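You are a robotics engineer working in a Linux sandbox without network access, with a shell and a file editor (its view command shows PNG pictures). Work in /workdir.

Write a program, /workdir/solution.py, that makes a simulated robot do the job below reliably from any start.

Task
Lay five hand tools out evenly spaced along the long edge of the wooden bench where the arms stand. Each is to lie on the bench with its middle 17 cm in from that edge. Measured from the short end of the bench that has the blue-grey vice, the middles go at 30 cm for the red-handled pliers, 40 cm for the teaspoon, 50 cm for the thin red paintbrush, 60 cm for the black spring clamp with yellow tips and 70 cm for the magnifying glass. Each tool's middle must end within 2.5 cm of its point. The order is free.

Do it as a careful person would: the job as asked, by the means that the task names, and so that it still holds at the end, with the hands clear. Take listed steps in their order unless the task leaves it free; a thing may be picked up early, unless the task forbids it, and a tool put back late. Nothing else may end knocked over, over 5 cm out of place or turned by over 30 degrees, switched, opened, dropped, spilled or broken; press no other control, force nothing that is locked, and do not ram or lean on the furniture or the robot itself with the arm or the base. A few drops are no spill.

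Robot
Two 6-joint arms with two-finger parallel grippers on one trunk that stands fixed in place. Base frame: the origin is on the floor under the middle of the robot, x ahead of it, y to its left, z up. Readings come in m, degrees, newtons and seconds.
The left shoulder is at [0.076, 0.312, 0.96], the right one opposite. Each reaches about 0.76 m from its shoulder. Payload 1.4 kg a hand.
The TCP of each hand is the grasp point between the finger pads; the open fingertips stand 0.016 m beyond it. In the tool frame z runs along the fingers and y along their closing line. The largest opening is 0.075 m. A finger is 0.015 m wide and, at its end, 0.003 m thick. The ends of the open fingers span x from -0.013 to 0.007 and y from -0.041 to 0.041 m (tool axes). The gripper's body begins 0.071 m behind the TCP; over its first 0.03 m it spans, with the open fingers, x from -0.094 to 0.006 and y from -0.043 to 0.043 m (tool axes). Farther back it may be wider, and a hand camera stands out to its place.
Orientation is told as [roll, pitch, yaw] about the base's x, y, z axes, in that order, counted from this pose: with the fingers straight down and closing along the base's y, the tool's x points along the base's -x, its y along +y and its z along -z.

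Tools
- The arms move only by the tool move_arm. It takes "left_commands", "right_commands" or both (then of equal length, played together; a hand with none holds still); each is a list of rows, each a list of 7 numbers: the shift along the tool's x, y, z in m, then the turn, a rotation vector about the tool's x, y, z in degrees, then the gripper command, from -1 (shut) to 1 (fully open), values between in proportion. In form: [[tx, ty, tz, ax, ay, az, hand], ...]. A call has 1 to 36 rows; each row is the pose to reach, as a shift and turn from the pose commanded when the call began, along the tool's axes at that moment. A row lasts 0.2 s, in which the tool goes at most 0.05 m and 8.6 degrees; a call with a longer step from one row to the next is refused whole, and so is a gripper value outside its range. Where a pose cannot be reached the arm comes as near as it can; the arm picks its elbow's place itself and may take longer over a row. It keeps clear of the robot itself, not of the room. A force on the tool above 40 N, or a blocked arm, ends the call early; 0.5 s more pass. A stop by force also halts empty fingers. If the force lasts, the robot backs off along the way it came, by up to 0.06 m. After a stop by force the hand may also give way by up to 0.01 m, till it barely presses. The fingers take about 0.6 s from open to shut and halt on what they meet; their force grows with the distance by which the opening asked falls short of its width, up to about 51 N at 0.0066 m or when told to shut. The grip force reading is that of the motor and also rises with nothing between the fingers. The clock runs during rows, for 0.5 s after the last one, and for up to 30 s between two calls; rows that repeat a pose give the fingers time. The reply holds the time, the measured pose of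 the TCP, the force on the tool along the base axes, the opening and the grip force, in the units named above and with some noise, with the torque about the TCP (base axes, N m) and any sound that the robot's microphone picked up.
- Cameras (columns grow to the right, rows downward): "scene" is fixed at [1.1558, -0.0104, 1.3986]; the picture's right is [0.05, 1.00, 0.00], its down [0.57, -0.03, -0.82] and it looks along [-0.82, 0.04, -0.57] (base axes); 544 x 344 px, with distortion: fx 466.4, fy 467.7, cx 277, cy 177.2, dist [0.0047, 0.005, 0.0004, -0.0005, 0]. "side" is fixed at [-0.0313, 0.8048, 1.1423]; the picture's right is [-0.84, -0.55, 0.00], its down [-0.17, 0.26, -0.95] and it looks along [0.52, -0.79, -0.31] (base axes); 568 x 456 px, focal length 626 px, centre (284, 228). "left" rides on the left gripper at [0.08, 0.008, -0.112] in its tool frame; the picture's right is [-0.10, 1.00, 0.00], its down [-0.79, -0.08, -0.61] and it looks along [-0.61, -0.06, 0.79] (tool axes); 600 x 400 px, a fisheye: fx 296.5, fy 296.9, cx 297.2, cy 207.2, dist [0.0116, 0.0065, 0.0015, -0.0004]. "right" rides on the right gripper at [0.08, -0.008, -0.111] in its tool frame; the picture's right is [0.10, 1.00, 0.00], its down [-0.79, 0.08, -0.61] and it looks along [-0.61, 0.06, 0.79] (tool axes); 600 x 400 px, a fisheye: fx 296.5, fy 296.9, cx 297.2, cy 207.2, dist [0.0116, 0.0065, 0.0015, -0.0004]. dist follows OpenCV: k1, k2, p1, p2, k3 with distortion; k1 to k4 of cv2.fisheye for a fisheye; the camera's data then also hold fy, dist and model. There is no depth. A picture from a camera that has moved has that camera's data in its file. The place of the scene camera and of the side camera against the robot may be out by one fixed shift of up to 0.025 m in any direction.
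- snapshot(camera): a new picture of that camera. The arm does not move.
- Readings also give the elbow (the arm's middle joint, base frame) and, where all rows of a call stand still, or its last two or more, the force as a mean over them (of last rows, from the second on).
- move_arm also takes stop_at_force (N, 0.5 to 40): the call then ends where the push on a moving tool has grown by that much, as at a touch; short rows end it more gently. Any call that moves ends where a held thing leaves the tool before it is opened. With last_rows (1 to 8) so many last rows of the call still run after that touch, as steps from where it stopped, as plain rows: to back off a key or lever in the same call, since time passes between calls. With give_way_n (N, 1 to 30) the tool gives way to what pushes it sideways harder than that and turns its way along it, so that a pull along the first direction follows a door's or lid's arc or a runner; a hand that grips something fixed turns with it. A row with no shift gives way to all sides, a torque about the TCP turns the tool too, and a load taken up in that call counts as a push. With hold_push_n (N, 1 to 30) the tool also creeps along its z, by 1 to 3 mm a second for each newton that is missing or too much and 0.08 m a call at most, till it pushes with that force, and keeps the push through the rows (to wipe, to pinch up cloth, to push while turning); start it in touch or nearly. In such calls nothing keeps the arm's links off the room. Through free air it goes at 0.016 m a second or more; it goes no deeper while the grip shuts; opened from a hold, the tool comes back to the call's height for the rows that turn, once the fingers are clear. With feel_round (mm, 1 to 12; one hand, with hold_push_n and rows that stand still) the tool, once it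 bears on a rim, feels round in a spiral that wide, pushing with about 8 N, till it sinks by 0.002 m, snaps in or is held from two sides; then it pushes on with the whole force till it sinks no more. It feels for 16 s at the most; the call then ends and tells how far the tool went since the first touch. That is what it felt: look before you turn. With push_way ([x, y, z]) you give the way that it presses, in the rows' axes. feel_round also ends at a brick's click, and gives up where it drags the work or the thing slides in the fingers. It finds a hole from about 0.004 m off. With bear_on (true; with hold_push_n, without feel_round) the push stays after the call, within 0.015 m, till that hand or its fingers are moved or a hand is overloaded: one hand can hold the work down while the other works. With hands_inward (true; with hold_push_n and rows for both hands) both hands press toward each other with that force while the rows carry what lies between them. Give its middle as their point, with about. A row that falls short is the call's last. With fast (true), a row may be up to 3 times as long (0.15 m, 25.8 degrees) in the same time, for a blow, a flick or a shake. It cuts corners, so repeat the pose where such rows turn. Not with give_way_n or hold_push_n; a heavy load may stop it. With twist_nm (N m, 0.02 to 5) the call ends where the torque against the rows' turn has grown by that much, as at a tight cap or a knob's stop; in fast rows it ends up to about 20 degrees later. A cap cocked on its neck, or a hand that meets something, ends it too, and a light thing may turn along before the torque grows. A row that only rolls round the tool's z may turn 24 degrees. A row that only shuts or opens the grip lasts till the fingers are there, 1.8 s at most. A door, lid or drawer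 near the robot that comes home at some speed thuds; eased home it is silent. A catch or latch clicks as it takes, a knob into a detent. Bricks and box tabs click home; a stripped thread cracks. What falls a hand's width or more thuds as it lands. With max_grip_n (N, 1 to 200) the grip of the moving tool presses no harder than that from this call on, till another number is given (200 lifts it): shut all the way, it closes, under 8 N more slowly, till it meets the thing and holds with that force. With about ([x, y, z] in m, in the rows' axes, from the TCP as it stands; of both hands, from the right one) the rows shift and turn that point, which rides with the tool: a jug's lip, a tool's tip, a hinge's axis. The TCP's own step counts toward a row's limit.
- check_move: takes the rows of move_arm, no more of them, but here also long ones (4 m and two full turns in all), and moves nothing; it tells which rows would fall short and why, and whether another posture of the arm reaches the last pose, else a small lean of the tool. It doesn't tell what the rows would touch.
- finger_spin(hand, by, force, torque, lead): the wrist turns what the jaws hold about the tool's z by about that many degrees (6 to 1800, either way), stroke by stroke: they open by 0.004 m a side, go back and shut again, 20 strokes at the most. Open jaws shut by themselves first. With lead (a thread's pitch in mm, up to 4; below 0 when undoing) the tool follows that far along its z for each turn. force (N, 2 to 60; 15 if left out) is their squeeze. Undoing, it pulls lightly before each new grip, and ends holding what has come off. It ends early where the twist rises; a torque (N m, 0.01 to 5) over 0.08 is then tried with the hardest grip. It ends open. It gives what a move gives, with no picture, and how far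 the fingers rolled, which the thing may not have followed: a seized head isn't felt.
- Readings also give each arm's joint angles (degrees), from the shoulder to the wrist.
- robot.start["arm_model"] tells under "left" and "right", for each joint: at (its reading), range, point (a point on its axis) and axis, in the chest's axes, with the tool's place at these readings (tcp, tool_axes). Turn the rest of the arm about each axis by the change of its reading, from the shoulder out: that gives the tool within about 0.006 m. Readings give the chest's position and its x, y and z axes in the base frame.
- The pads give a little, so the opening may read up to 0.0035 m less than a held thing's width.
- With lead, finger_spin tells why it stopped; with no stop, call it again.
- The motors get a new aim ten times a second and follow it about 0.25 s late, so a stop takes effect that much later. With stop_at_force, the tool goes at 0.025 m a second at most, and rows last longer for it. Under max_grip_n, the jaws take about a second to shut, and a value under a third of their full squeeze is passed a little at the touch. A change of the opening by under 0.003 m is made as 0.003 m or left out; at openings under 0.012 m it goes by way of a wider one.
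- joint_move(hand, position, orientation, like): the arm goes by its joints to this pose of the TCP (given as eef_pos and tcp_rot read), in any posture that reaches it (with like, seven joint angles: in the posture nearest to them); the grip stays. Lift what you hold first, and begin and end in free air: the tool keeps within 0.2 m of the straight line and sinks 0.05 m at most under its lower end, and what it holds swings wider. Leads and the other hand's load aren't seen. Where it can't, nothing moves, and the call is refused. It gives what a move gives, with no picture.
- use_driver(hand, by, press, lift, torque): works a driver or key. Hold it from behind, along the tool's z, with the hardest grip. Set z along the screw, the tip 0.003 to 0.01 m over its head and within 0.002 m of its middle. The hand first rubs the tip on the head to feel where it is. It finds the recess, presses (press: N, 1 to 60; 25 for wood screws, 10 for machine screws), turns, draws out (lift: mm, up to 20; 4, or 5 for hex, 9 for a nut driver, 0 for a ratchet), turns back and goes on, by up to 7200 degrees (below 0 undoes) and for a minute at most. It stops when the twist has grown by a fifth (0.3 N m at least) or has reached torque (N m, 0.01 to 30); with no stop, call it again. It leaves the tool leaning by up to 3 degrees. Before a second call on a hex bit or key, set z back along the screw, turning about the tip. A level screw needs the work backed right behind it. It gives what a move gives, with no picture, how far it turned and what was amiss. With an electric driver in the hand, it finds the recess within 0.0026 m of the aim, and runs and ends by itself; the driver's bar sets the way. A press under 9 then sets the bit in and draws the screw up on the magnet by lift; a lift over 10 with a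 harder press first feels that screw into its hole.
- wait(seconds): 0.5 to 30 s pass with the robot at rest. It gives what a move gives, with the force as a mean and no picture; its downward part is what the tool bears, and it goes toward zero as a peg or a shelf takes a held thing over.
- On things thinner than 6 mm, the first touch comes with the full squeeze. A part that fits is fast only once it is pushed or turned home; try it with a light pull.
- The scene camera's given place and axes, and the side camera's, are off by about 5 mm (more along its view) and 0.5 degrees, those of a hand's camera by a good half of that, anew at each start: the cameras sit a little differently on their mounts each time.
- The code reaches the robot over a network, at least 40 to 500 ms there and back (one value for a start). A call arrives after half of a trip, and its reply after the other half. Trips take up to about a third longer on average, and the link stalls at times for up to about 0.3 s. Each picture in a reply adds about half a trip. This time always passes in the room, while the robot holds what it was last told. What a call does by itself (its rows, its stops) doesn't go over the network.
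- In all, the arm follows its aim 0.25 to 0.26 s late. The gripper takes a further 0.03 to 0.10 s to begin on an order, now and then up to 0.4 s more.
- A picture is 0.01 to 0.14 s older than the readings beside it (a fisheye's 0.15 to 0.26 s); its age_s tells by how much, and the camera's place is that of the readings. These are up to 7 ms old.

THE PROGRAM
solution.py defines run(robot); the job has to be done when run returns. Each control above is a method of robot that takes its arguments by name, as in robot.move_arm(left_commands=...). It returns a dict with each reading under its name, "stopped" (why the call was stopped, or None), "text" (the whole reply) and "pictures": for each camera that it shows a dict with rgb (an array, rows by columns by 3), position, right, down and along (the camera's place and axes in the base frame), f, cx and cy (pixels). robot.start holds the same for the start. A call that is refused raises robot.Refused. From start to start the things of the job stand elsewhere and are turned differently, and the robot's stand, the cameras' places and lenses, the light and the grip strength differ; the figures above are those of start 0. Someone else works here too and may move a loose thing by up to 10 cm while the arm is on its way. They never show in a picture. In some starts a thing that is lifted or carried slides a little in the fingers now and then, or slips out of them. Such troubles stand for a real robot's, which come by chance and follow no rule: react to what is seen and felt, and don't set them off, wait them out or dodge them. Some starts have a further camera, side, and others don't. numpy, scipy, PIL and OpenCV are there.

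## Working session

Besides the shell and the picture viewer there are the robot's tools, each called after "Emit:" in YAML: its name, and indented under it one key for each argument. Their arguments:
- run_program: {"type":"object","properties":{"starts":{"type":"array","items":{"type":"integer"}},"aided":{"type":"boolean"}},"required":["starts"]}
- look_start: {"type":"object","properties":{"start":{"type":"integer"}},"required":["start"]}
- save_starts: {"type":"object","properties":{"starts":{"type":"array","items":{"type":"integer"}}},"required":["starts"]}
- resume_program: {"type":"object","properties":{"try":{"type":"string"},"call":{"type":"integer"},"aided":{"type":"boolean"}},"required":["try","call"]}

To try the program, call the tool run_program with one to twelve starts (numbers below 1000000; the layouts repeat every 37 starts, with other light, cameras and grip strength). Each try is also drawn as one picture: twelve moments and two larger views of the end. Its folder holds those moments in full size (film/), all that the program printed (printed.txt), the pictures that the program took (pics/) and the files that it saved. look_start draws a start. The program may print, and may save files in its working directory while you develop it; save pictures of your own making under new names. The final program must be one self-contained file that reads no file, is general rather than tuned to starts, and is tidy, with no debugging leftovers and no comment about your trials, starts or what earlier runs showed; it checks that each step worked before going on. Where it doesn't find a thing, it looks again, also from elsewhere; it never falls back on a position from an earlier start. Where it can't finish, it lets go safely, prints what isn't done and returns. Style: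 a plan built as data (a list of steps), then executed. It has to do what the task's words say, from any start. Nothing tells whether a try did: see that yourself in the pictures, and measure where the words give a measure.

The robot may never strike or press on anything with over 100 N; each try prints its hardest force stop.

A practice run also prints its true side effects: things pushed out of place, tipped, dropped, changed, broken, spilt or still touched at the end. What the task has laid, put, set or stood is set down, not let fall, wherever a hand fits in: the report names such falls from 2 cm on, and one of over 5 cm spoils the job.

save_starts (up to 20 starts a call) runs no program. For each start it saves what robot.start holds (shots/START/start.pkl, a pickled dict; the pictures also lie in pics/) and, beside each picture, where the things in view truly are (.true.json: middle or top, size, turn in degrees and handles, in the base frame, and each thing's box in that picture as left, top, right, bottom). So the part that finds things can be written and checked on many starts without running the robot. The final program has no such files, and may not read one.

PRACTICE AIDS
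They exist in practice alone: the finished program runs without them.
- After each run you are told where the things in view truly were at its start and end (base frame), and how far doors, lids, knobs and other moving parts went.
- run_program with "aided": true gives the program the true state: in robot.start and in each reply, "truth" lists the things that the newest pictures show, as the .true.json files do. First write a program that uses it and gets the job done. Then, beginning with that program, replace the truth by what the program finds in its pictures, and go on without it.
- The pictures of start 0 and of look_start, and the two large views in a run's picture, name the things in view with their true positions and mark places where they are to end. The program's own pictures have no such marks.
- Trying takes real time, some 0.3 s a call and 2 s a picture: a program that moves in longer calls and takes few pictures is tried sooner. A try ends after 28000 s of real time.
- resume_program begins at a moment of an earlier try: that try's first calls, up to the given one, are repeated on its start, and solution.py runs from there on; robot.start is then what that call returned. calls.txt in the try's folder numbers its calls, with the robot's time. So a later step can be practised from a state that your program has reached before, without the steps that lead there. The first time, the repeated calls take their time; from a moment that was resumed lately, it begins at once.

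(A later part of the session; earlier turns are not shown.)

```bash
cd /workdir && cat src/p3_view.py src/p4_bench.py
```

```text
# ---------------------------------------------------------------- pictures

MAP_ORIGIN, MAP_SHAPE = np.array([0.10, -0.90]), (800, 1800)    # a grid of 1 mm cells on the bench


def cell_point(cells):
    return MAP_ORIGIN + np.asarray(cells) * MM


def point_cell(points):
    return (np.asarray(points) - MAP_ORIGIN) / MM


class View:
    """A picture from a hand's camera, with the camera's pose."""

    FINGER = [(0.007, 0.018, 0.004), (-0.005, 0.018, 0.004), (0.012, -0.055, 0.02), (-0.094, -0.066, 0.016)]
    PALM = list(product((-0.094, 0.008), (-0.055, 0.055), (-0.062, -0.12)))
    OFFSETS = np.arange(-8, 8.1, 0.5) * MM

    def __init__(self, arm):
        self.arm, self.tcp = arm, arm.reading.p
        self.picture = picture = arm.robot.snapshot(camera=arm.side)['pictures'][arm.side]
        self.rgb = picture['rgb']
        axes = np.array([picture['right'], picture['down'], picture['along']]).T
        self.reading = Pose(np.array(picture['position']), spin(rotvec(axes)))
        self.terms, self.scatter = arm.error_model(arm.joints)
        self.correct(np.zeros(6))
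        self.clear, self.finger_edges = self.unobstructed(), self.finger_contrast()
        self.correct(self.terms @ arm.bias)

    def correct(self, error):
        """Place the camera for this error of the hand's pose."""
        turn = spin(error[3:])
        self.C, self.R = self.tcp + error[:3] + turn @ (self.reading.p - self.tcp), turn @ self.reading.R

    def unobstructed(self):
        """The pixels within the lens's circle that the hand itself does not cover."""
        height, width = self.rgb.shape[:2]
        clear = cv2.circle(np.zeros((height, width), np.uint8), (width // 2, height // 2), int(0.54 * width), 1, -1)
        fingers = [[(x, self.arm.finger_offset + side * (self.arm.width / 2 + y), z)
                    for x, z, thick in self.FINGER for y in (-0.0015, thick)] for side in (-1, 1)]
        share = np.linspace(0, 1, 8)[:, None, None, None]
        for corners in map(np.array, fingers + [self.PALM]):
            points = (corners[:, None] * share + corners * (1 - share)).reshape(-1, 3)
            pixels = self.project(self.tcp + points @ self.arm.reading.R.T)
            cv2.fillConvexPoly(clear, cv2.convexHull(pixels.round().astype(np.int32)), 0)
        return clear

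    def finger_contrast(self):
        """How sharply the fingers' inner edges show, for each of the offsets along their closing line."""
        light = np.log(self.rgb.mean(-1, dtype=np.float32) + 12)
        edge = np.linspace((-0.009, 0, 0.012), (-0.022, 0, 0), 12)
        contrast = 0
        for side, outward in product((-1, 1), (-1, 1)):
            across = self.OFFSETS + side * (self.arm.width / 2 + outward * 0.0012)
            pixels = self.project(self.tcp + (edge + across[:, None, None] * (0, 1, 0)) @ self.arm.reading.R.T)
            contrast -= outward * cv2.remap(light, pixels, None, cv2.INTER_LINEAR).mean(1)
        return contrast

    def project(self, points):
        """Pixels of points, by the fisheye model."""
        picture = self.picture
        local = ((points - self.C) @ self.R).astype(np.float32)
        radius = np.hypot(local[..., 0], local[..., 1]) + 1e-9
        angle = np.arctan2(radius, local[..., 2])
        scale = angle * np.polyval(np.float32([*picture['dist'][::-1], 1]), angle * angle) / radius
        return np.stack([local[..., 0] * scale * picture['f'] + picture['cx'],
                         local[..., 1] * scale * picture['fy'] + picture['cy']], -1).astype(np.float32)

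    def rays(self, points):
        """Directions, in the camera's axes, to these points of the bench."""
        return (np.c_[points, np.full(len(points), TOP)] - self.C) @ self.R

    def hits(self, rays):
        """Where such rays meet the bench."""
        rays = rays @ self.R.T
        return self.C[:2] + rays[:, :2] * (TOP - self.C[2]) / rays[:, 2:]


class Overhead:
    """A view redrawn as from straight above, true to scale at one level, on a window of the map."""

    def __init__(self, view, level=TOP, bench=None):
        self.foot, self.height = view.C[:2].copy(), float(view.C[2] - level)
        reach = np.clip(2.6 * self.height, 0.3, 0.5)
        low, high = (np.clip(point_cell(self.foot + corner), 0, MAP_SHAPE).astype(int)
                     for corner in ((-0.1, -0.85 * reach), (reach, 0.85 * reach)))
        self.low, self.window = low, tuple(map(slice, low, high))
        self.points = np.float32(cell_point(np.moveaxis(np.mgrid[self.window], 0, -1)))
        pixels = np.vstack([view.project(np.insert(rows, 2, level, -1)) for rows in np.array_split(self.points, 8)])
        self.rgb = cv2.remap(view.rgb.astype(np.float32), pixels, None, cv2.INTER_CUBIC).clip(0, 255)
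        self.seen = cv2.erode(cv2.remap(view.clear, pixels, None, cv2.INTER_NEAREST), np.ones((5, 5))) > 0
        offsets = self.points - np.float32(self.foot)
        if bench:
            self.seen &= bench.covers(self.foot + offsets * (view.C[2] - TOP) / self.height)
        self.slope = np.hypot(offsets[..., 0], offsets[..., 1]) / self.height
        pixel_size = self.height * (1 + self.slope ** 2) / view.picture['f']
        self.sharpness = (self.seen / np.hypot(pixel_size / MM, 0.7) ** 4).astype(np.float32)
        red, green, blue = np.moveaxis(np.log(blur(self.rgb, 0.7) + 12), -1, 0)
        self.colour = np.dstack([(red + green + blue) / 3, red - green, green - blue])
        self.wood = self.background()

    def background(self):
        """Lightness, redness and yellowness of the wood about each cell."""
        small, seen = blur(self.colour, 2)[2::5, 2::5], self.seen[2::5, 2::5]
        if seen.any():
            small = small[tuple(ndimage.distance_transform_edt(~seen, return_distances=False, return_indices=True))]
        zero, gain = np.float32([2.4, -0.6, -0.6]), np.float32([78, 200, 200])
        small = cv2.medianBlur(((small - zero) * gain).clip(0, 255).astype(np.uint8), 21) / gain + zero
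        return cv2.resize(blur(small, 1.5), self.seen.shape[::-1])

    def on_map(self, values):
        whole = np.zeros(MAP_SHAPE, values.dtype)
        whole[self.window] = values
        return whole

    def grain(self):
        """The fine pattern of the bare wood, and where it is seen."""
        plain = (np.abs(self.colour - self.wood) < (0.28, 0.1, 0.1)).all(-1) & self.seen & (self.slope < 2.2)
        plain &= (self.wood > (3.9, -0.09, -0.09)).all(-1)      # not the dark blue floor
        mask = cv2.erode(plain.astype(np.float32), np.ones((9, 9)))
        fine, coarse = (blur(self.colour[..., 0] * mask, sigma) / (blur(mask, sigma) + 1e-3) for sigma in (1, 5))
        return self.on_map(np.float16(np.clip(fine - coarse, -0.06, 0.06) * mask)), self.on_map(mask > 0)

    def edge(self, axis, sign, xs, ys):
        """Points of the straight edge within these ranges where the wood begins, going along +-axis."""
        red = cv2.medianBlur(self.rgb[..., 0].astype(np.uint8), 31).astype(np.float32)
        rise = sign * np.gradient(blur(red, 1.2), axis=axis) / (cv2.dilate(red, np.ones((9, 9))) + 20)
        x, y = np.moveaxis(self.points, -1, 0)
        rise *= ndimage.minimum_filter(self.seen, 9) & (self.slope < 1.6)
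        rise *= (xs[0] < x) & (x < xs[1]) & (ys[0] < y) & (y < ys[1])
        rise, points = rise.swapaxes(0, axis)[:, ::10], self.points.swapaxes(0, axis)[:, ::10]
        points = points[rise.argmax(0), np.arange(rise.shape[1])][rise.max(0) > 0.045].astype(float)
        best = points[:0]
        for slant in np.arange(-8, 8, 0.25) * DEG if len(points) else ():
            across = points[:, axis] - slant * points[:, 1 - axis]
            agree = np.abs(across - across[:, None]) < 1.5 * MM
            best = max(best, points[agree[agree.sum(1).argmax()]], key=len)
        return best if len(best) >= 10 else best[:0]


def match_grain(grain, mask, other, other_mask, span):
    """Where patches of one grain lie in another: points, their counterparts, and weights for the gaps."""
    half, found = np.array([20, 30]), []
    shared = cv2.blur(np.float32(mask & other_mask), tuple(2 * half[::-1]))
    for i, j in np.argwhere(shared[60:-60:26, 60:-60:40] > 0.6) * (26, 40) + 60:
        patch, around = (image[i - h:i + h, j - w:j + w] for image, (h, w) in ((grain, half), (other, half + span)))
        fit = cv2.matchTemplate(np.float32(around), np.float32(patch), cv2.TM_CCORR_NORMED).astype(float)
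        k, m = np.unravel_index(fit.argmax(), fit.shape)
        if fit[k, m] < 0.35 or min(k, m) < 1 or max(k, m) >= 2 * span:
            continue
        near = fit[k - 1:k + 2, m - 1:m + 2]
        slope = np.array([near[2, 1] - near[0, 1], near[1, 2] - near[1, 0]]) / 2
        cross = (near[0, 2] + near[2, 0] - near[0, 0] - near[2, 2]) / 4
        bend = np.array([[near[:, 1] @ (-1, 2, -1), cross], [cross, near[1] @ (-1, 2, -1)]])
        if np.linalg.eigvalsh(bend)[0] < 1e-3:
            continue
        shift = (k - span, m - span) + np.clip(np.linalg.solve(bend, slope), -1, 1)
        spread = (np.linalg.inv(bend) * 0.16 * (1.05 - fit[k, m]) + 0.3 * np.eye(2)) * MM ** 2
        found.append((cell_point((i, j)), cell_point((i, j) + shift), np.linalg.cholesky(np.linalg.inv(spread)).T))
    return [np.array(column) for column in zip(*found)] if len(found) >= 4 else None


def weighed(weights, gaps):
    """Residuals of matched points, with outliers toned down."""
    return np.arcsinh(np.einsum('nij,nj->ni', weights, gaps)).ravel()


# ---------------------------------------------------------------- the bench

class Bench:
    """The bench's edges and its grain, worked out from overlapping views together with the arms' errors."""

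    # Rounds of matching: how far a patch may be off (mm), how far apart two views may be, whether of different arms.
    ROUNDS = [(30, 0.22, False), (14, 0.22, False), (20, 0.22, True), (6, 0.38, True)]

    def __init__(self, views, front):
        fronts = [(view, view.rays(Overhead(view).edge(0, 1, (front - 0.06, front + 0.06), (-1, 1)))) for view in views]
        if sum(len(rays) for _, rays in fronts) < 40:
            raise Setback('the front edge of the bench is not in sight')
        blue_grey, self.side, ends, end = max(self.short_end(views, front, side) for side in (1, -1))
        if blue_grey < 200:
            raise Setback('the end of the bench with the vice is not in sight')
        self.corner, self.yaw = np.array([front, end]), 0.0
        self.adjust(views, fronts, ends)
        self.grain, total = np.zeros((2, *MAP_SHAPE), np.float32)
        for view in views:
            overhead = Overhead(view, TOP, self)
            grain, mask = overhead.grain()
            weight = overhead.on_map(overhead.sharpness) * mask
            self.grain += grain * weight
            total += weight
        self.grain, self.grain_mask = self.grain / (total + 1e-9), total > 0

    @staticmethod
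    def short_end(views, front, side):
        """How much of the vice's blue-grey shows at this side's end; the side, rays to that edge and roughly its y."""
        sightings = []
        for view in views:
            overhead = Overhead(view)
            edge = overhead.edge(1, -side, (front + 0.02, front + 0.25), sorted((0.2 * side, side)))
            if len(edge):
                end, (x, y) = np.median(edge[:, 1]), np.moveaxis(overhead.points, -1, 0)
                inside = overhead.seen & (x > front + 0.04) & (np.abs(side * (end - y) - 0.14) < 0.11)
                tint = overhead.colour[inside][:, 1:].sum(1)
                sightings.append((view, view.rays(edge), end, (tint < np.median(tint) - 0.3).sum() if len(tint) else 0))
        if not sightings:
            return 0, side, [], None
        end = max(sightings, key=lambda sighting: len(sighting[1]))[2]
        sightings = [sighting for sighting in sightings if abs(sighting[2] - end) < 0.04]
        return sum(sighting[3] for sighting in sightings), side, [sighting[:2] for sighting in sightings], end

    @staticmethod
    def links(views, span, apart, across_arms):
        """For pairs of views, their rays to the same patches of grain."""
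        grains, links = {view: Overhead(view).grain() for view in views}, []
        for a, b in combinations(views, 2):
            if (across_arms or a.arm is b.arm) and np.linalg.norm(a.C - b.C) < apart:
                found = match_grain(*grains[a], *grains[b], span)
                if found:
                    links.append((a, a.rays(found[0]), b, b.rays(found[1]), found[2]))
        return links

    def adjust(self, views, fronts, ends):
        """Fit the arms' biases, each view's own error and the two edges to the pictures."""
        arms = list(dict.fromkeys(view.arm for view in views))
        roots = [np.linalg.cholesky(view.scatter) for view in views]
        rough, count = self.corner, Arm.TERMS * len(arms)
        height = np.mean([view.C[2] - TOP for view in views])

        def residuals(x, links):
            self.corner, self.yaw = rough + 0.05 * x[-2:], 0.05 * x[-3]
            for arm, bias in zip(arms, x[:count].reshape(len(arms), -1)):
                arm.bias = bias.copy()
            for view, root, own in zip(views, roots, x[count:-3].reshape(-1, 6)):
                view.correct(view.terms @ view.arm.bias + root @ own)
            scale = height / np.mean([view.C[2] - TOP for view in views])
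            parts = [weighed(weights * scale, a.hits(rays_a) - b.hits(rays_b))
                     for a, rays_a, b, rays_b, weights in links]
            parts += [np.arcsinh(self.measure(view.hits(rays))[axis] / 0.004)
                      for axis, edges in enumerate((fronts, ends)) for view, rays in edges]
            return np.concatenate([x] + parts)

        x = np.zeros(count + 6 * len(views) + 3)
        for limits in self.ROUNDS:
            links = self.links(views, *limits)
            fit = least_squares(residuals, x, args=(links,), max_nfev=40, ftol=1e-5)
            x = fit.x
            residuals(x, links)
        off_edge = [np.median(np.abs(self.measure(view.hits(rays))[0])) for view, rays in fronts if len(rays)]
        note('edge', np.array(off_edge) * 1000, len(links))
        if len(links) < len(views) - 1 or np.median(off_edge) > 0.003:
            raise Setback('the pictures of the bench do not fit together')
        doubt = np.linalg.inv(fit.jac.T @ fit.jac)
        for arm, block in zip(arms, np.arange(count).reshape(len(arms), -1)):
            arm.doubt = doubt[np.ix_(block, block)]

    def measure(self, points):
        """Distances of points from the front edge and from the vice end."""
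        local = (points - self.corner) @ turn2(self.yaw)
        return local[..., 0], -self.side * local[..., 1]

    def point(self, depth, along):
        return self.corner + turn2(self.yaw) @ (depth, -self.side * along)

    def miss(self, tool, place):
        """How far a tool's middle is from its point in the row, at the worst."""
        return np.linalg.norm(tool.middles(place) - self.point(ROW_DEPTH, tool.along), axis=1).max()

    def laid(self, tool, place):
        return self.miss(tool, place) < TOLERANCE and abs(wrap(place.yaw - self.yaw, np.pi)) < 12 * DEG

    def covers(self, points):
        return np.minimum(*self.measure(points)) > 0.003

    def look(self, arm):
        """Take a picture, place it by the grain, and learn from that what the arm's readings are off by."""
        view = View(arm)
        expected = view.terms @ arm.bias
        spread = view.terms @ arm.doubt @ view.terms.T + view.scatter
        root, x, fit = np.linalg.cholesky(spread), np.zeros(6), None

        def residuals(x, rays, points, weights):
            view.correct(expected + root @ x)
            return np.r_[x, weighed(weights, view.hits(rays) - points)]

        for span in (14, 4):
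            found = match_grain(*Overhead(view, TOP, self).grain(), self.grain, self.grain_mask, span)
            if found:
                fit = least_squares(residuals, x, args=(view.rays(found[0]), *found[1:]))
                x = fit.x
                view.correct(expected + root @ x)
        if fit:
            gain = arm.doubt @ view.terms.T @ np.linalg.inv(spread) @ root
            arm.bias = arm.bias + gain @ x
            arm.doubt = arm.doubt - gain @ (np.eye(6) - np.linalg.inv(fit.jac.T @ fit.jac)) @ gain.T
        return view
```

```bash
cd /workdir && cat src/p5_find.py
```

```text
# ---------------------------------------------------------------- the tools

COLOURS = dict(red=1, yellow=2, black=3, grey=4)
TOOL_LEVEL = TOP + 0.008
# A tool's middle, the way from its head to its handle, and how far it stands open if it has a free hinge.
Place = namedtuple('Place', 'xy yaw spread', defaults=[0])


def alike(place, other, distance, angle):
    return np.linalg.norm(place.xy - other.xy) < distance and abs(wrap(place.yaw - other.yaw)) < angle


class Tool:
    """A tool's point in the row, its shape, the cues that tell it, and where it may be gripped.

    The shape is one half of the tool, in mm: coloured chains of ellipsoids, each given as
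    (along, across, height, radius, half height). The halves may spread about a hinge. The middle
    of a tool of two halves can be read as that of the whole or as that of one half, which lies
    half_middle across from it; both are to be in place.
    """

    def __init__(self, name, along, parts, cues, least, grips, half_middle=0, hinge=None):
        self.name, self.along, self.cues, self.least = name, along, cues, least
        self.grips, self.half_middle = np.array(grips) * MM, np.array([0, half_middle * MM])
        self.hinge = np.array([hinge or 0, 0]) * MM
        self.parts, self.balls = {}, {}
        for spread in np.arange(0, 43 if hinge else 1, 7) * DEG:
            half = [(colour, np.array(chain) * MM) for colour, chain in parts]
            half = [(colour, np.c_[self.swung(chain[:, :2], spread), chain[:, 2:]]) for colour, chain in half]
            self.parts[spread] = [(colour, chain * (1, side, 1, 1, 1)) for colour, chain in half for side in (1, -1)]
            self.balls[spread] = np.vstack([np.linspace(a, b, 2 + int(np.linalg.norm(b - a) / 0.008))
                                            for _, chain in self.parts[spread] for a, b in zip(chain, chain[1:])])

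    def swung(self, points, spread):
        return self.hinge + (points - self.hinge) @ turn2(spread / 2).T

    def middles(self, place):
        return place.xy + np.array([(0, 0), self.swung(self.half_middle, place.spread)]) @ turn2(place.yaw).T

    def discs(self, place):
        """The tool's footprint, as rows of x, y and radius."""
        balls = self.balls[place.spread]
        return np.c_[place.xy + balls[:, :2] @ turn2(place.yaw).T, balls[:, 3]]

    def width(self, grip, spread=0):
        balls = self.balls[spread]
        return 2 * (balls[:, 1] + balls[:, 3])[np.abs(balls[:, 0] - grip) < 0.01].max()

    def draw(self, place, lean, cell):
        """Masks by colour of the tool as an Overhead shows it; lean is the shift per height there."""
        size, fine = 2 * int(0.115 / cell) + 1, 3
        labels = np.zeros((size * fine, size * fine), np.uint8)
        circle = unit(np.linspace(0, 2 * np.pi, 16, endpoint=False)).T
        leaning = (circle @ lean)[:, None]
        for colour, chain in self.parts[place.spread]:
            radius, half = chain[:, 3, None, None], chain[:, 4, None, None]
            centres = chain[:, :2] @ turn2(place.yaw).T + np.outer(TOP + chain[:, 2] - TOOL_LEVEL, lean)
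            rims = (radius ** 2 * circle + half ** 2 * leaning * lean) / np.hypot(radius, half * leaning)
            rims = (((centres[:, None] + rims)[..., ::-1] / cell + size / 2) * fine * 16 - 8).round().astype(np.int32)
            for pair in zip(rims, rims[1:]):
                cv2.fillConvexPoly(labels, cv2.convexHull(np.vstack(pair)), COLOURS[colour], shift=4)
        return {colour: cv2.resize(np.float32(labels == COLOURS[colour]), (size, size), interpolation=cv2.INTER_AREA)
                for colour in dict(self.parts[0])}

    def template(self, place, lean, cell):
        """Weights on the cue maps that sum to a high score where the tool lies."""
        masks = self.draw(place, lean, cell)
        body = sum(masks.values())
        outside = (1 - 2 * blur(body, 0.0015 / cell)).clip(0)
        weights = {}
        for name, weight in self.cues.items():
            if name == 'edge':
                gx, gy = np.gradient(blur(body, max(0.6, MM / cell)))
                scale = weight / (gx * gx + gy * gy).sum()
                weights['cos'], weights['sin'] = scale * (gx * gx - gy * gy), scale * 2 * gx * gy
            else:
                own = masks.get(name, body)
                around = blur(own, 0.006 / cell) * outside
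                weights[name] = weight * (own / own.sum() - (weight > 0) * around / around.sum())
        return weights


# The more striking tools come first: each is wiped from the pictures before the next is sought.
TOOLS = [
    Tool('pliers', 0.30, grips=(0, 10, -8, 20, -20, -30), half_middle=8, hinge=-44,
         cues=dict(red=0.45, grey=0.2, edge=0.35), least=0.3, parts=[
             ('grey', [(-82, -2, 8, 3, 3), (-63, -6, 8, 6, 4), (-52, -4, 8, 7, 5)]),
             ('grey', [(-46, 0, 8, 12, 5), (-42, 0, 8, 12, 5)]),
             ('grey', [(-35, 5, 8, 5.5, 5), (-16, 12.5, 8, 5.5, 5)]),
             ('red', [(-8, 14.5, 8, 7, 8), (20, 19, 8, 6.5, 7.5), (50, 20.8, 8, 6.5, 7.5), (81, 20.7, 8, 6, 7)])]),
    Tool('spring clamp', 0.60, grips=(-32, -40, -25), half_middle=-21,
         cues=dict(yellow=0.5, black=0.15, edge=0.35), least=0.25, parts=[
             ('black', [(-62, 10, 12, 5, 9), (-46, 18, 12, 5.5, 11), (-20, 20.5, 12, 5.5, 11), (0, 22.5, 12, 5.5, 11),
                        (30, 27.5, 12, 5.5, 11), (64, 35, 12, 4.5, 9)]),
             ('black', [(0, 0, 12, 7, 10), (0, 16, 12, 10, 6)]),
             ('yellow', [(-71, 4, 12, 5, 12), (-60, 4, 12, 5, 12)]),
             ('yellow', [(35, 39, 12, 5.5, 10), (72, 41.5, 12, 7, 12.5)])]),
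    Tool('magnifying glass', 0.70, grips=(5, 15, 25),
         cues=dict(black=0.35, grey=0.35, edge=0.5), least=0.32, parts=[
             ('black', [(*((-53.5, 0) + 39 * unit(angle)), 7, 2.5, 6) for angle in np.linspace(0, np.pi, 13)]),
             ('black', [(-10, 0, 8, 6, 6), (15, 0, 8, 7, 7), (60, 0, 9, 9.5, 9.5), (86, 0, 9, 9.5, 9.5)])]),
    Tool('paintbrush', 0.50, grips=(-5, -20, 10, -35),
         cues=dict(red=0.4, grey=0.25, yellow=0.1, edge=0.3), least=0.4, parts=[
             ('yellow', [(-80, 0, 3, 0.8, 0.8), (-70, 0, 3, 2.7, 2.7), (-62, 0, 3, 2.3, 2.3)]),
             ('grey', [(-60, 0, 3, 2.3, 2.3), (-39, 0, 3, 2.8, 2.8)]),
             ('red', [(-36, 0, 3, 2.8, 2.8), (-10, 0, 3.4, 3.4, 3.4), (79, 0, 2, 1.8, 1.8)])]),
    Tool('teaspoon', 0.40, grips=(5, -5, 20),
         cues=dict(grey=0.4, glint=0.3, edge=0.4, red=-0.6), least=0.36, parts=[
             ('grey', [(-26, 0, 11, 2, 1), (-10, 0, 13, 2, 1), (25, 0, 9, 3.5, 1), (66, 0, 2, 4, 1)]),
             ('grey', [(-63, 0, 8, 7, 1), (-53, 0, 7, 13, 4), (-46, 0, 7, 14.5, 5), (-39, 0, 8, 13, 4),
                       (-31, 0, 9, 7, 1)])]),
]


# ---------------------------------------------------------------- finding the tools

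Fit = namedtuple('Fit', 'score seen place')


class Cues(Overhead):
    """Maps of the tools' colours, of edges and of bare wood, at the level of the tools."""

    def __init__(self, view, bench):
        super().__init__(view, TOOL_LEVEL, bench)
        light, red, yellow = np.moveaxis(self.colour - self.wood, -1, 0)
        gx, gy = np.gradient(blur(self.colour, 0.8) * np.float32([1, 2, 1.5]), axis=(0, 1))
        energy = blur(cv2.dilate((gx * gx + gy * gy).sum(-1), np.ones((5, 5))), 1) + 0.035 ** 2
        maps = dict(red=ramp(red, 0.08, 0.35), yellow=ramp(yellow - red, 0.12, 0.45),
                    black=ramp(-light - 2 * red, 0.15, 0.7) * (1 - ramp(red, 0.08, 0.35)),
                    grey=ramp(-red, 0.015, 0.09), glint=ramp(blur(np.abs(blur(light, 0.7) - blur(light, 2.5)), 1.5), 0.03, 0.12),
                    cos=(gx * gx - gy * gy).sum(-1) / energy, sin=2 * (gx * gy).sum(-1) / energy)
        self.maps = {name: np.float16(values * self.seen) for name, values in maps.items()}
        self.bare = self.bare_wood()
        del self.rgb, self.colour, self.wood, self.points, self.slope       # bulky, and a survey keeps many cues

    def bare_wood(self):
        """Where this view shows plain wood, lit or in shadow."""
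        typical = np.median(self.wood[self.seen & (self.slope < 0.8)], 0) if (self.seen & (self.slope < 0.8)).any() else 0
        light, red, yellow = np.moveaxis(blur(self.colour, 2) - typical, -1, 0)
        plain = self.seen & (light > -0.9) & (light < 0.5) & (np.abs(red) < 0.12) & (np.abs(yellow) < 0.08)
        return cv2.morphologyEx(np.uint8(plain), cv2.MORPH_OPEN, np.ones((9, 9)))

    def sample(self, values, points):
        cells = np.float32(point_cell(points) - self.low)
        return cv2.remap(np.asarray(values, np.float32), cells[None, :, 1], cells[None, :, 0], cv2.INTER_LINEAR)[0]

    def lean(self, place):
        return (place.xy - self.foot) / self.height

    def scorer(self, tool, place):
        """A function that tells how well the tool fits at places near this one."""
        terms = []
        for name, kernel in tool.template(place, self.lean(place), MM).items():
            cells = np.argwhere(np.abs(kernel) > 0.03 * np.abs(kernel).max())
            points = (cells - len(kernel) // 2) * MM @ turn2(place.yaw)
            terms.append((np.float32(self.maps[name]), points, kernel[tuple(cells.T)]))
        return lambda at: sum(self.sample(values, at.xy + points @ turn2(at.yaw).T) @ kernel
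                              for values, points, kernel in terms)

    def share(self, values, tool, place):
        """The mean of a map over the tool's footprint."""
        return self.sample(values, tool.discs(place)[:, :2]).mean()

    def wipe(self, tool, place):
        """Clear the maps where this tool shows."""
        body = sum(tool.draw(place, self.lean(place), MM).values())
        row, column = point_cell(place.xy) - self.low - len(body) // 2
        body = cv2.warpAffine(cv2.dilate(body, np.ones((7, 7))), np.float32([[1, 0, column], [0, 1, row]]), self.seen.shape[::-1])
        for values in self.maps.values():
            values *= 1 - body


def refine(cues, tool, place):
    """The best fit of a tool near a place, in the views that show it sharpest."""
    cues = sorted(cues, key=lambda cue: -cue.share(cue.sharpness, tool, place))[:3]
    weights = np.array([cue.share(cue.sharpness, tool, place) for cue in cues]) + 1e-9
    weights /= weights.sum()
    scorers = [cue.scorer(tool, place) for cue in cues]

    def fit(at):
        return weights @ [scorer(at) for scorer in scorers], at

    moves = np.array([(1, 0, 0), (0, 1, 0), (0, 0, 1), (0, 0.5, 0.5), (0, 0.5, -0.5)])
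    score, place = fit(place)
    for step in (0.004, 0.002, 0.001, 0.0005):
        for _ in range(4):
            best = max((fit(Place(place.xy + turn2(place.yaw) @ move[:2], place.yaw + move[2] / 0.06, place.spread))
                        for move in np.vstack([moves, -moves]) * step), key=lambda pair: pair[0])
            if best[0] <= score:
                break
            score, place = best
    seen = weights @ [cue.share(cue.seen, tool, place) for cue in cues]
    return Fit(score / max(seen, 0.7), seen, place)


def search(cues, tool, centre, extent, yaws):
    """The best fit of a tool whose middle lies within centre +- extent, at one of these yaws."""
    cell, border = 2 * MM, int(0.115 / (2 * MM))
    count = (2 * np.array(extent) / cell).astype(int) + 2 * border
    origin = np.array(centre) - extent - border * cell
    shape = [fft.next_fast_len(int(n), True) for n in count]

    def coarse(values, cue):
        row, column = point_cell(origin) - cue.low
        return cv2.warpAffine(blur(values, 0.7), np.float32([[2, 0, column], [0, 2, row]]), shape[::-1],
                              flags=cv2.INTER_LINEAR | cv2.WARP_INVERSE_MAP)

    total = sum(coarse(cue.sharpness, cue) for cue in cues) + 1e-6
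    spectra = {name: fft.rfft2(sum(coarse(cue.maps[name] * cue.sharpness, cue) for cue in cues) / total)
               for name in cues[0].maps}
    lean = np.mean([cue.lean(Place(centre, 0)) for cue in cues], 0) * (1, len(cues) == 1)
    peaks = []
    for yaw, spread in product(yaws, tool.parts):
        weights = tool.template(Place(centre, yaw, spread), lean, cell)
        spectrum = sum(spectra[name] * fft.rfft2(kernel, shape).conj() for name, kernel in weights.items())
        score = np.float32(fft.irfft2(spectrum, shape)[:count[0] - 2 * border, :count[1] - 2 * border])
        summits = np.argwhere(score >= cv2.dilate(score, np.ones((9, 9))))
        peaks += [(score[tuple(at)], Place(origin + (at + border) * cell, yaw, spread))
                  for at in summits[np.argsort(-score[tuple(summits.T)])[:3]]]
    places, fits = [place for _, place in sorted(peaks, key=lambda peak: -peak[0])], []
    while places and len(fits) < 5:
        fits.append(refine(cues, tool, places[0]))
        places = [place for place in places if not alike(place, places[0], 0.02, 20 * DEG)]
    note('fits', fits)
    return max(fits, key=lambda fit: fit.score)
```

```bash
cd /workdir && cat src/p6_plan.py src/p7_job.py
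```

```text
# ---------------------------------------------------------------- planning

TIP = 0.0175                # from the TCP down to the tips of tilted fingers
LIFT = 0.038                # how high a tool is carried
BACK_OFF = 0.08             # from where a tool is looked at, along the fingers
LANE = 0.13                 # the hands travel along the bench no farther in than this
CAMERA = np.array([0.08, 0, -0.112])        # the hand's camera in the tool frame
BODY_FRONT = 0.21           # with the hand at the bench, its camera meets the robot's body behind this x

Grasp = namedtuple('Grasp', 'arm along turn tilt opening')
Move = namedtuple('Move', 'cost tool grasp source target')
Step = namedtuple('Step', 'action move')


def grasp_pose(grasp, place, height=0):
    """The hand's pose for this grasp of a tool, with the fingertips that high over the bench."""
    xy = place.xy + grasp.along * unit(place.yaw)
    return hand_pose((*xy, TOP + TIP + height), place.yaw + grasp.turn, grasp.tilt)


def look_pose(grasp, place):
    pose = grasp_pose(grasp, place)
    return shifted(pose, -BACK_OFF * pose.R[:, 2])


def hand_discs(grasp, place):
    """Footprints of the open fingers at the tools' level and of the palm above them."""
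    pose = grasp_pose(grasp, place)
    fingers = np.array([(x, side * (grasp.opening / 2 + 0.004)) for x in (-0.012, -0.004, 0.004) for side in (-1, 1)])
    overhang = 0.094 * np.cos(grasp.tilt) - 0.071 * np.sin(grasp.tilt)
    palm = np.array(list(product((overhang - 0.01, 0), (-0.04, 0, 0.04))))
    return [np.c_[pose.p[:2] + points @ turn2(place.yaw + grasp.turn).T, np.full(len(points), radius)]
            for points, radius in ((fingers, 0.005), (palm, 0.01))]


def clearance(discs, others):
    return (np.linalg.norm(discs[:, None, :2] - others[:, :2], axis=-1) - discs[:, 2:] - others[:, 2]).min(initial=1)


def shortfall(room, wanted):
    return max(0, 1 - room / wanted)


class Planner:
    """Works out which hand takes which tool when, and where one is put aside if they block each other."""

    TILTS = np.array([28, 22, 34, 15, 40, 7, 48, 0]) * DEG      # of the fingers, in order of liking
    PLAYS = (0.03, 0.02, 0.013)                                 # by how much they open wider than the tool

    def __init__(self, bench, arms, cues, places, failed):
        self.bench, self.arms, self.places, self.failed = bench, arms, places, failed
        self.reach = {}
        free = np.uint8(sum(cue.on_map(cue.bare) for cue in cues) > 0)
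        before_bench = [bench.point(*corner) for corner in ((0.015, -1), (0.015, 2), (-1, 2), (-1, -1))]
        cv2.fillConvexPoly(free, point_cell(before_bench)[:, ::-1].astype(np.int32), 1)
        for x, y, radius in np.vstack([np.zeros((0, 3))] + [tool.discs(place) for tool, place in places.items()]):
            cv2.circle(free, point_cell((x, y))[::-1].astype(int).tolist(), int(radius / MM) + 12, 1, -1)
        free = cv2.morphologyEx(free, cv2.MORPH_CLOSE, np.ones((13, 13)))
        self.distance = cv2.distanceTransform(free, cv2.DIST_L2, 5) * MM

    def room(self, discs):
        """How far each of these discs keeps from all on the bench that is not one of the tools."""
        return ndimage.map_coordinates(self.distance, point_cell(discs[:, :2]).T, order=0) - discs[:, 2]

    def spot(self, tool, depth, along, turn):
        yaw = self.bench.yaw - turn
        return Place(self.bench.point(depth, along) - turn2(yaw) @ tool.half_middle / 2, yaw)

    def reaches(self, grasp, place):
        key = grasp[:4], *place.xy.round(3), round(place.yaw, 2)
        if key not in self.reach:
            poses = grasp_pose(grasp, place), grasp_pose(grasp, place, LIFT + 0.01), look_pose(grasp, place)
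            camera = poses[0].p + poses[0].R @ CAMERA
            self.reach[key] = camera[0] > BODY_FRONT and all(grasp.arm.posture(pose) is not None for pose in poses)
        return self.reach[key]

    def grasps(self, tool, source, target, turn, others):
        """The ways to grip a tool for a move, each with a cost that grows where the hand is short of room."""
        for (i, along), (j, play), (k, tilt) in product(*map(enumerate, (tool.grips, self.PLAYS, self.TILTS))):
            width = tool.width(along, source.spread)
            grasp = Grasp(None, along, turn, tilt, min(OPEN, width + play))
            cost = 0.1 * i + 0.2 * j + 0.05 * k + 5 * shortfall(grasp.opening - width, 0.012)
            cost += 0.08 * sum(int(move.grasp.along == along) + int(move.grasp.tilt == tilt)
                               for move in self.failed if move.tool is tool)
            for fingers, palm in (hand_discs(grasp, source), hand_discs(grasp, target)):
                cost += 2 * shortfall(min(clearance(fingers, others), *self.room(fingers)), 0.008)
                cost += 0.3 * shortfall(self.room(palm).min(), 0.02)
            yield cost, grasp

    def move(self, tool, places, depth, along):
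        """The best way to bring a tool to this spot, or None."""
        source = places[tool]
        others = np.vstack([np.zeros((0, 3))] + [other.discs(at) for other, at in places.items() if other is not tool])
        pinned = any(other.width(0) < tool.width(0) and clearance(tool.discs(source), other.discs(at)) < 0.002
                     for other, at in places.items())
        options = []
        for turn, nearer in product((0, np.pi), (0, 0.005)):
            target = self.spot(tool, depth - nearer, along, turn)
            spacing, room = clearance(tool.discs(target), others), self.room(tool.discs(target))
            if spacing > 0.006 and np.mean(room < 0) < 0.25 and np.cos(source.yaw + turn) > -0.5:
                base = 1 + 3 * pinned + 20 * nearer + shortfall(spacing, 0.015) + 0.3 * shortfall(room.min(), 0.008)
                options += [Move(base + cost, tool, grasp, source, target)
                            for cost, grasp in self.grasps(tool, source, target, turn, others)]
        arms = sorted(self.arms, key=lambda arm: -arm.sign * (source.xy[1] + self.bench.point(depth, along)[1]))
        for option, arm in product(sorted(options, key=lambda option: option.cost), arms):
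            grasp = option.grasp._replace(arm=arm)
            if self.reaches(grasp, source) and self.reaches(grasp, option.target):
                return option._replace(grasp=grasp)
        return None

    def direct(self, places):
        """Moves straight into the row, the easiest first, and their cost with that of the tools left over."""
        left = [tool for tool, place in places.items() if not self.bench.laid(tool, place)]
        moves = [move for tool in left if (move := self.move(tool, places, ROW_DEPTH, tool.along))]
        if not moves:
            return [], 50 * len(left)
        move = min(moves, key=lambda move: move.cost)
        rest, cost = self.direct({**places, move.tool: move.target})
        return [move] + rest, move.cost + cost

    def aside(self, places, cost):
        """A move out of the way that brings the cost of the whole below this one, or None."""
        best = None
        for tool, place in places.items():
            here = self.bench.measure(place.xy)[1]
            spots = sorted(np.arange(0.1, 1.1, 0.025), key=lambda along: abs(along - here))
            moves = (move for along in spots if (move := self.move(tool, places, LANE - 0.01, along)))
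            for move in islice(moves, 8):
                total = move.cost + 0.5 + self.direct({**places, tool: move.target})[1]
                if total < cost - 0.05:
                    best, cost = move, total
        return best

    def steps(self):
        """The plan: a list of steps that lays every tool that can be laid."""
        places, plan = dict(self.places), []
        for _ in range(2 * len(TOOLS)):
            moves, cost = self.direct(places)
            move = moves[0] if moves else None
            if cost and not (move and move.cost < 3):
                move = self.aside(places, cost) or move
            if not move:
                break
            plan += [Step(action, move) for action in ('approach', 'grip', 'carry', 'lay', 'check')]
            places[move.tool] = move.target
        return plan


# ---------------------------------------------------------------- doing the job

class Job:
    """Surveys the bench, has a plan made, and executes its steps."""

    ROUNDS = 30
    # Where the pictures of a survey are taken from: shifts inward and outward, changing from one survey to the next.
    VANTAGES = [(0, 0), (0.03, -0.07), (-0.02, 0.07)]

    def __init__(self, robot):
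        self.arms = [Arm(robot, side) for side in ('left', 'right')]
        self.bench, self.fronts, self.places = None, {}, {}
        self.failed = []                # moves that met a setback
        self.held = None                # the move whose tool is in the hand
        self.grip_height = 0            # of the fingertips, when they took it

    # ------------------------------------------------ getting about

    def rest(self, arm):
        pose = hand_pose((0.27, arm.sign * 0.38, TOP + 0.23), 0, 5 * DEG)
        if np.linalg.norm(arm.pose.p - pose.p) > 0.04:
            self.travel(arm, pose)

    def travel(self, arm, target, pace=0.04, within=0.02, lane=LANE):
        """Go to the target, by way of the lane where the hand is or gets farther in than that."""
        for pose in (arm.pose, target) if self.bench else ():
            excess = self.bench.measure(pose.p[:2])[0] - lane
            if excess > 0.015 and np.linalg.norm(target.p - arm.pose.p) > 0.03:
                arm.move(shifted(pose, np.r_[-excess * unit(self.bench.yaw), 0]), pace, 2 * within)
        arm.move(target, pace, within)

    # ------------------------------------------------ looking

    def find_front(self, arm):
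        """Roughly the x of the front edge, as this arm's readings have it."""
        for x, y, tilt in ((0.27, 0.38, 5), (0.27, 0.25, 0), (0.35, 0.25, 15)):
            arm.move(hand_pose((x, arm.sign * y, TOP + 0.23), 0, tilt * DEG))
            edge = Overhead(View(arm)).edge(0, 1, (0.15, 0.6), (-1, 1))
            if len(edge):
                return np.median(edge[:, 0])
        raise Setback('the front edge of the bench is not in sight')

    def sweep(self, inward, outward):
        """Pictures along the front of the bench, by one hand after the other."""
        views = []
        for arm in self.arms:
            arm.set_fingers(OPEN)
            front = self.bench.point(0, 0.5)[0] if self.bench else self.fronts[arm]
            for y in (0.02, 0.17, 0.32, 0.47):
                poses = (hand_pose((front + 0.02 + inward - back, arm.sign * (y + outward), TOP + 0.23), 0, tilt * DEG)
                         for back, tilt in product((0, 0.03, 0.06), (12, 16, 20, 24)))
                pose = next((pose for pose in poses if arm.posture(pose) is not None), None)
                if pose:
                    arm.move(pose)
                    views.append(self.bench.look(arm) if self.bench else View(arm))
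            arm.finger_offset = View.OFFSETS[np.argmax(sum(view.finger_edges for view in views if view.arm is arm))]
            self.rest(arm)
        return views

    def survey(self, vantage):
        """Find the bench, if that is still to do, and the tools on it; gives the cue maps."""
        for arm in self.arms:
            if not self.bench:
                arm.bias = np.zeros(Arm.TERMS)
                self.fronts[arm] = self.find_front(arm)
        views = self.sweep(*vantage)
        self.bench = self.bench or Bench(views, np.mean(list(self.fronts.values())))
        cues = [Cues(view, self.bench) for view in views]
        self.places = {}
        for tool in TOOLS:
            fit = search(cues, tool, (self.bench.point(0.16, 0.5)[0], 0), (0.17, 0.7), np.arange(0, 360, 6) * DEG)
            note('survey', tool, fit)
            if fit.score > tool.least:
                self.places[tool] = fit.place
                for cue in cues:
                    cue.wipe(tool, fit.place)
        return cues

    def sight(self, arm, tool, expected):
        """Where the hand's camera shows a tool that should be about there, or None."""
        cue = Cues(self.bench.look(arm), self.bench)
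        fit = search([cue], tool, expected.xy, (0.03, 0.03), expected.yaw + np.arange(-20, 21, 4) * DEG)
        note('sight', tool, fit, expected)
        return fit.place if fit.score > 0.8 * tool.least else None

    def confirm(self, arm, tool):
        """Check that a tool still lies where it was last seen, and sharpen that."""
        before = self.places[tool]
        place = self.sight(arm, tool, before)
        if not place or not alike(place, before, 0.014, 10 * DEG):
            raise Setback(f'the {tool.name} is not where it was')
        self.places[tool] = place

    # ------------------------------------------------ the steps

    def approach(self, move):
        """Bring the open fingers over the tool."""
        tool, grasp, arm = move.tool, move.grasp, move.grasp.arm
        for other in self.arms:
            if other is not arm:
                self.rest(other)
        arm.opening = grasp.opening
        self.travel(arm, look_pose(grasp, self.places[tool]), within=0.008)
        self.confirm(arm, tool)
        arm.move(grasp_pose(grasp, self.places[tool], 0.035), 0.02, 0.003)
        self.confirm(arm, tool)

    def lower(self, arm, pose):
        """Lower the hand till it lightly touches, which should be at about this pose."""
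        touched = arm.touch_down(pose)
        note('touch', touched, (arm.pose.p - pose.p) * 1000)
        if not touched or arm.pose.p[2] > pose.p[2] + 0.009:
            raise Setback(f'the {arm.side} hand does not meet the bench where it should')

    def check_hold(self, move):
        arm = move.grasp.arm
        note('width', arm.width * 1000, move.tool.width(move.grasp.along) * 1000)
        shut, spread = (move.tool.width(move.grasp.along, spread) for spread in (0, move.source.spread))
        if not max(EMPTY, shut - 0.014) < arm.width < spread + 0.014:
            raise Setback(f'the {move.tool.name} is not held as it should be')

    def grip(self, move):
        arm, place = move.grasp.arm, self.places[move.tool]
        self.lower(arm, grasp_pose(move.grasp, place))
        self.held, self.grip_height = move, arm.pose.p[2] - TOP - TIP
        arm.set_fingers(0)
        self.check_hold(move)

    def carry(self, move):
        self.bring(move, move.target)

    def bring(self, move, place):
        """Lift the held tool, and take it low over the bench to just above this place."""
        grasp, arm = move.grasp, move.grasp.arm
        arm.move(shifted(arm.pose, (0, 0, TOP + TIP + LIFT - arm.pose.p[2])), 0.012, 0.005)
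        self.check_hold(move)
        self.travel(arm, grasp_pose(grasp, place, LIFT), 0.02, 0.004, LANE + grasp.along * np.cos(grasp.turn))
        self.check_hold(move)

    def lay(self, move):
        arm = move.grasp.arm
        self.lower(arm, grasp_pose(move.grasp, move.target, self.grip_height))
        self.check_hold(move)
        self.release(arm, move.grasp.opening)
        self.places[move.tool] = move.target

    def release(self, arm, opening):
        arm.set_fingers(opening)
        self.held = None
        arm.move(shifted(arm.pose, (0, 0, 0.04)), 0.012, 0.008)

    def check(self, move):
        """Look whether the tool lies where it was to be laid."""
        move.grasp.arm.move(look_pose(move.grasp, move.target), 0.025, 0.008)
        self.confirm(move.grasp.arm, move.tool)

    # ------------------------------------------------ the whole

    def put_back(self, move):
        """Set a held tool down where it was taken from, or failing that where it is."""
        arm = move.grasp.arm
        with suppress(Setback):
            self.check_hold(move)
            self.bring(move, self.places[move.tool])
        if arm.width > EMPTY:
            with suppress(Setback):
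                arm.touch_down(shifted(arm.pose, (0, 0, TOP + TIP - arm.pose.p[2])))

    def clear_hands(self):
        """Let go safely of what is held, and take both hands away from the bench."""
        if self.held:
            arm = self.held.grasp.arm
            if arm.width > EMPTY and arm.pose.p[2] > TOP + TIP + 0.009:
                self.put_back(self.held)
            self.release(arm, max(self.held.grasp.opening, arm.width + 0.015))
        for arm in self.arms:
            if arm.pose.p[2] < TOP + 0.07:
                arm.move(shifted(arm.pose, (0, 0, TOP + 0.08 - arm.pose.p[2])), 0.015)
            self.rest(arm)

    def undone(self):
        """What is still to do, as far as is known."""
        return [f'the {tool.name} ' + ('is not in its place' if tool in self.places else 'was not found')
                for tool in TOOLS if tool not in self.places or not self.bench.laid(tool, self.places[tool])]

    def plan(self, vantage, patient):
        """Survey the bench and list the steps to take; none yet while patient and a tool has not been found."""
        cues = self.survey(vantage)
        if patient and len(self.places) < len(TOOLS):
            return []
        return Planner(self.bench, self.arms, cues, self.places, self.failed).steps()

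    def execute(self, plan):
        for step in plan:
            try:
                getattr(self, step.action)(step.move)
            except Setback:
                self.failed.append(step.move)
                raise

    def run(self):
        idle = 0                        # surveys in a row that led to no step
        for vantage in islice(cycle(self.VANTAGES), self.ROUNDS):
            try:
                self.clear_hands()
                plan = self.plan(vantage, patient=idle == 0)
                note('plan', plan)
                if not self.undone():
                    print('Done: all five tools lie in the row.')
                    return
                idle = 0 if plan else idle + 1
                if idle > len(self.VANTAGES):
                    break
                self.execute(plan)
            except Setback as setback:
                print(f'Looking again: {setback}.')
        with suppress(Setback):
            self.clear_hands()
        print('Not done: ' + (', '.join(self.undone()) or 'the last check of the row') + '.')


def run(robot):
    Job(robot).run()
```

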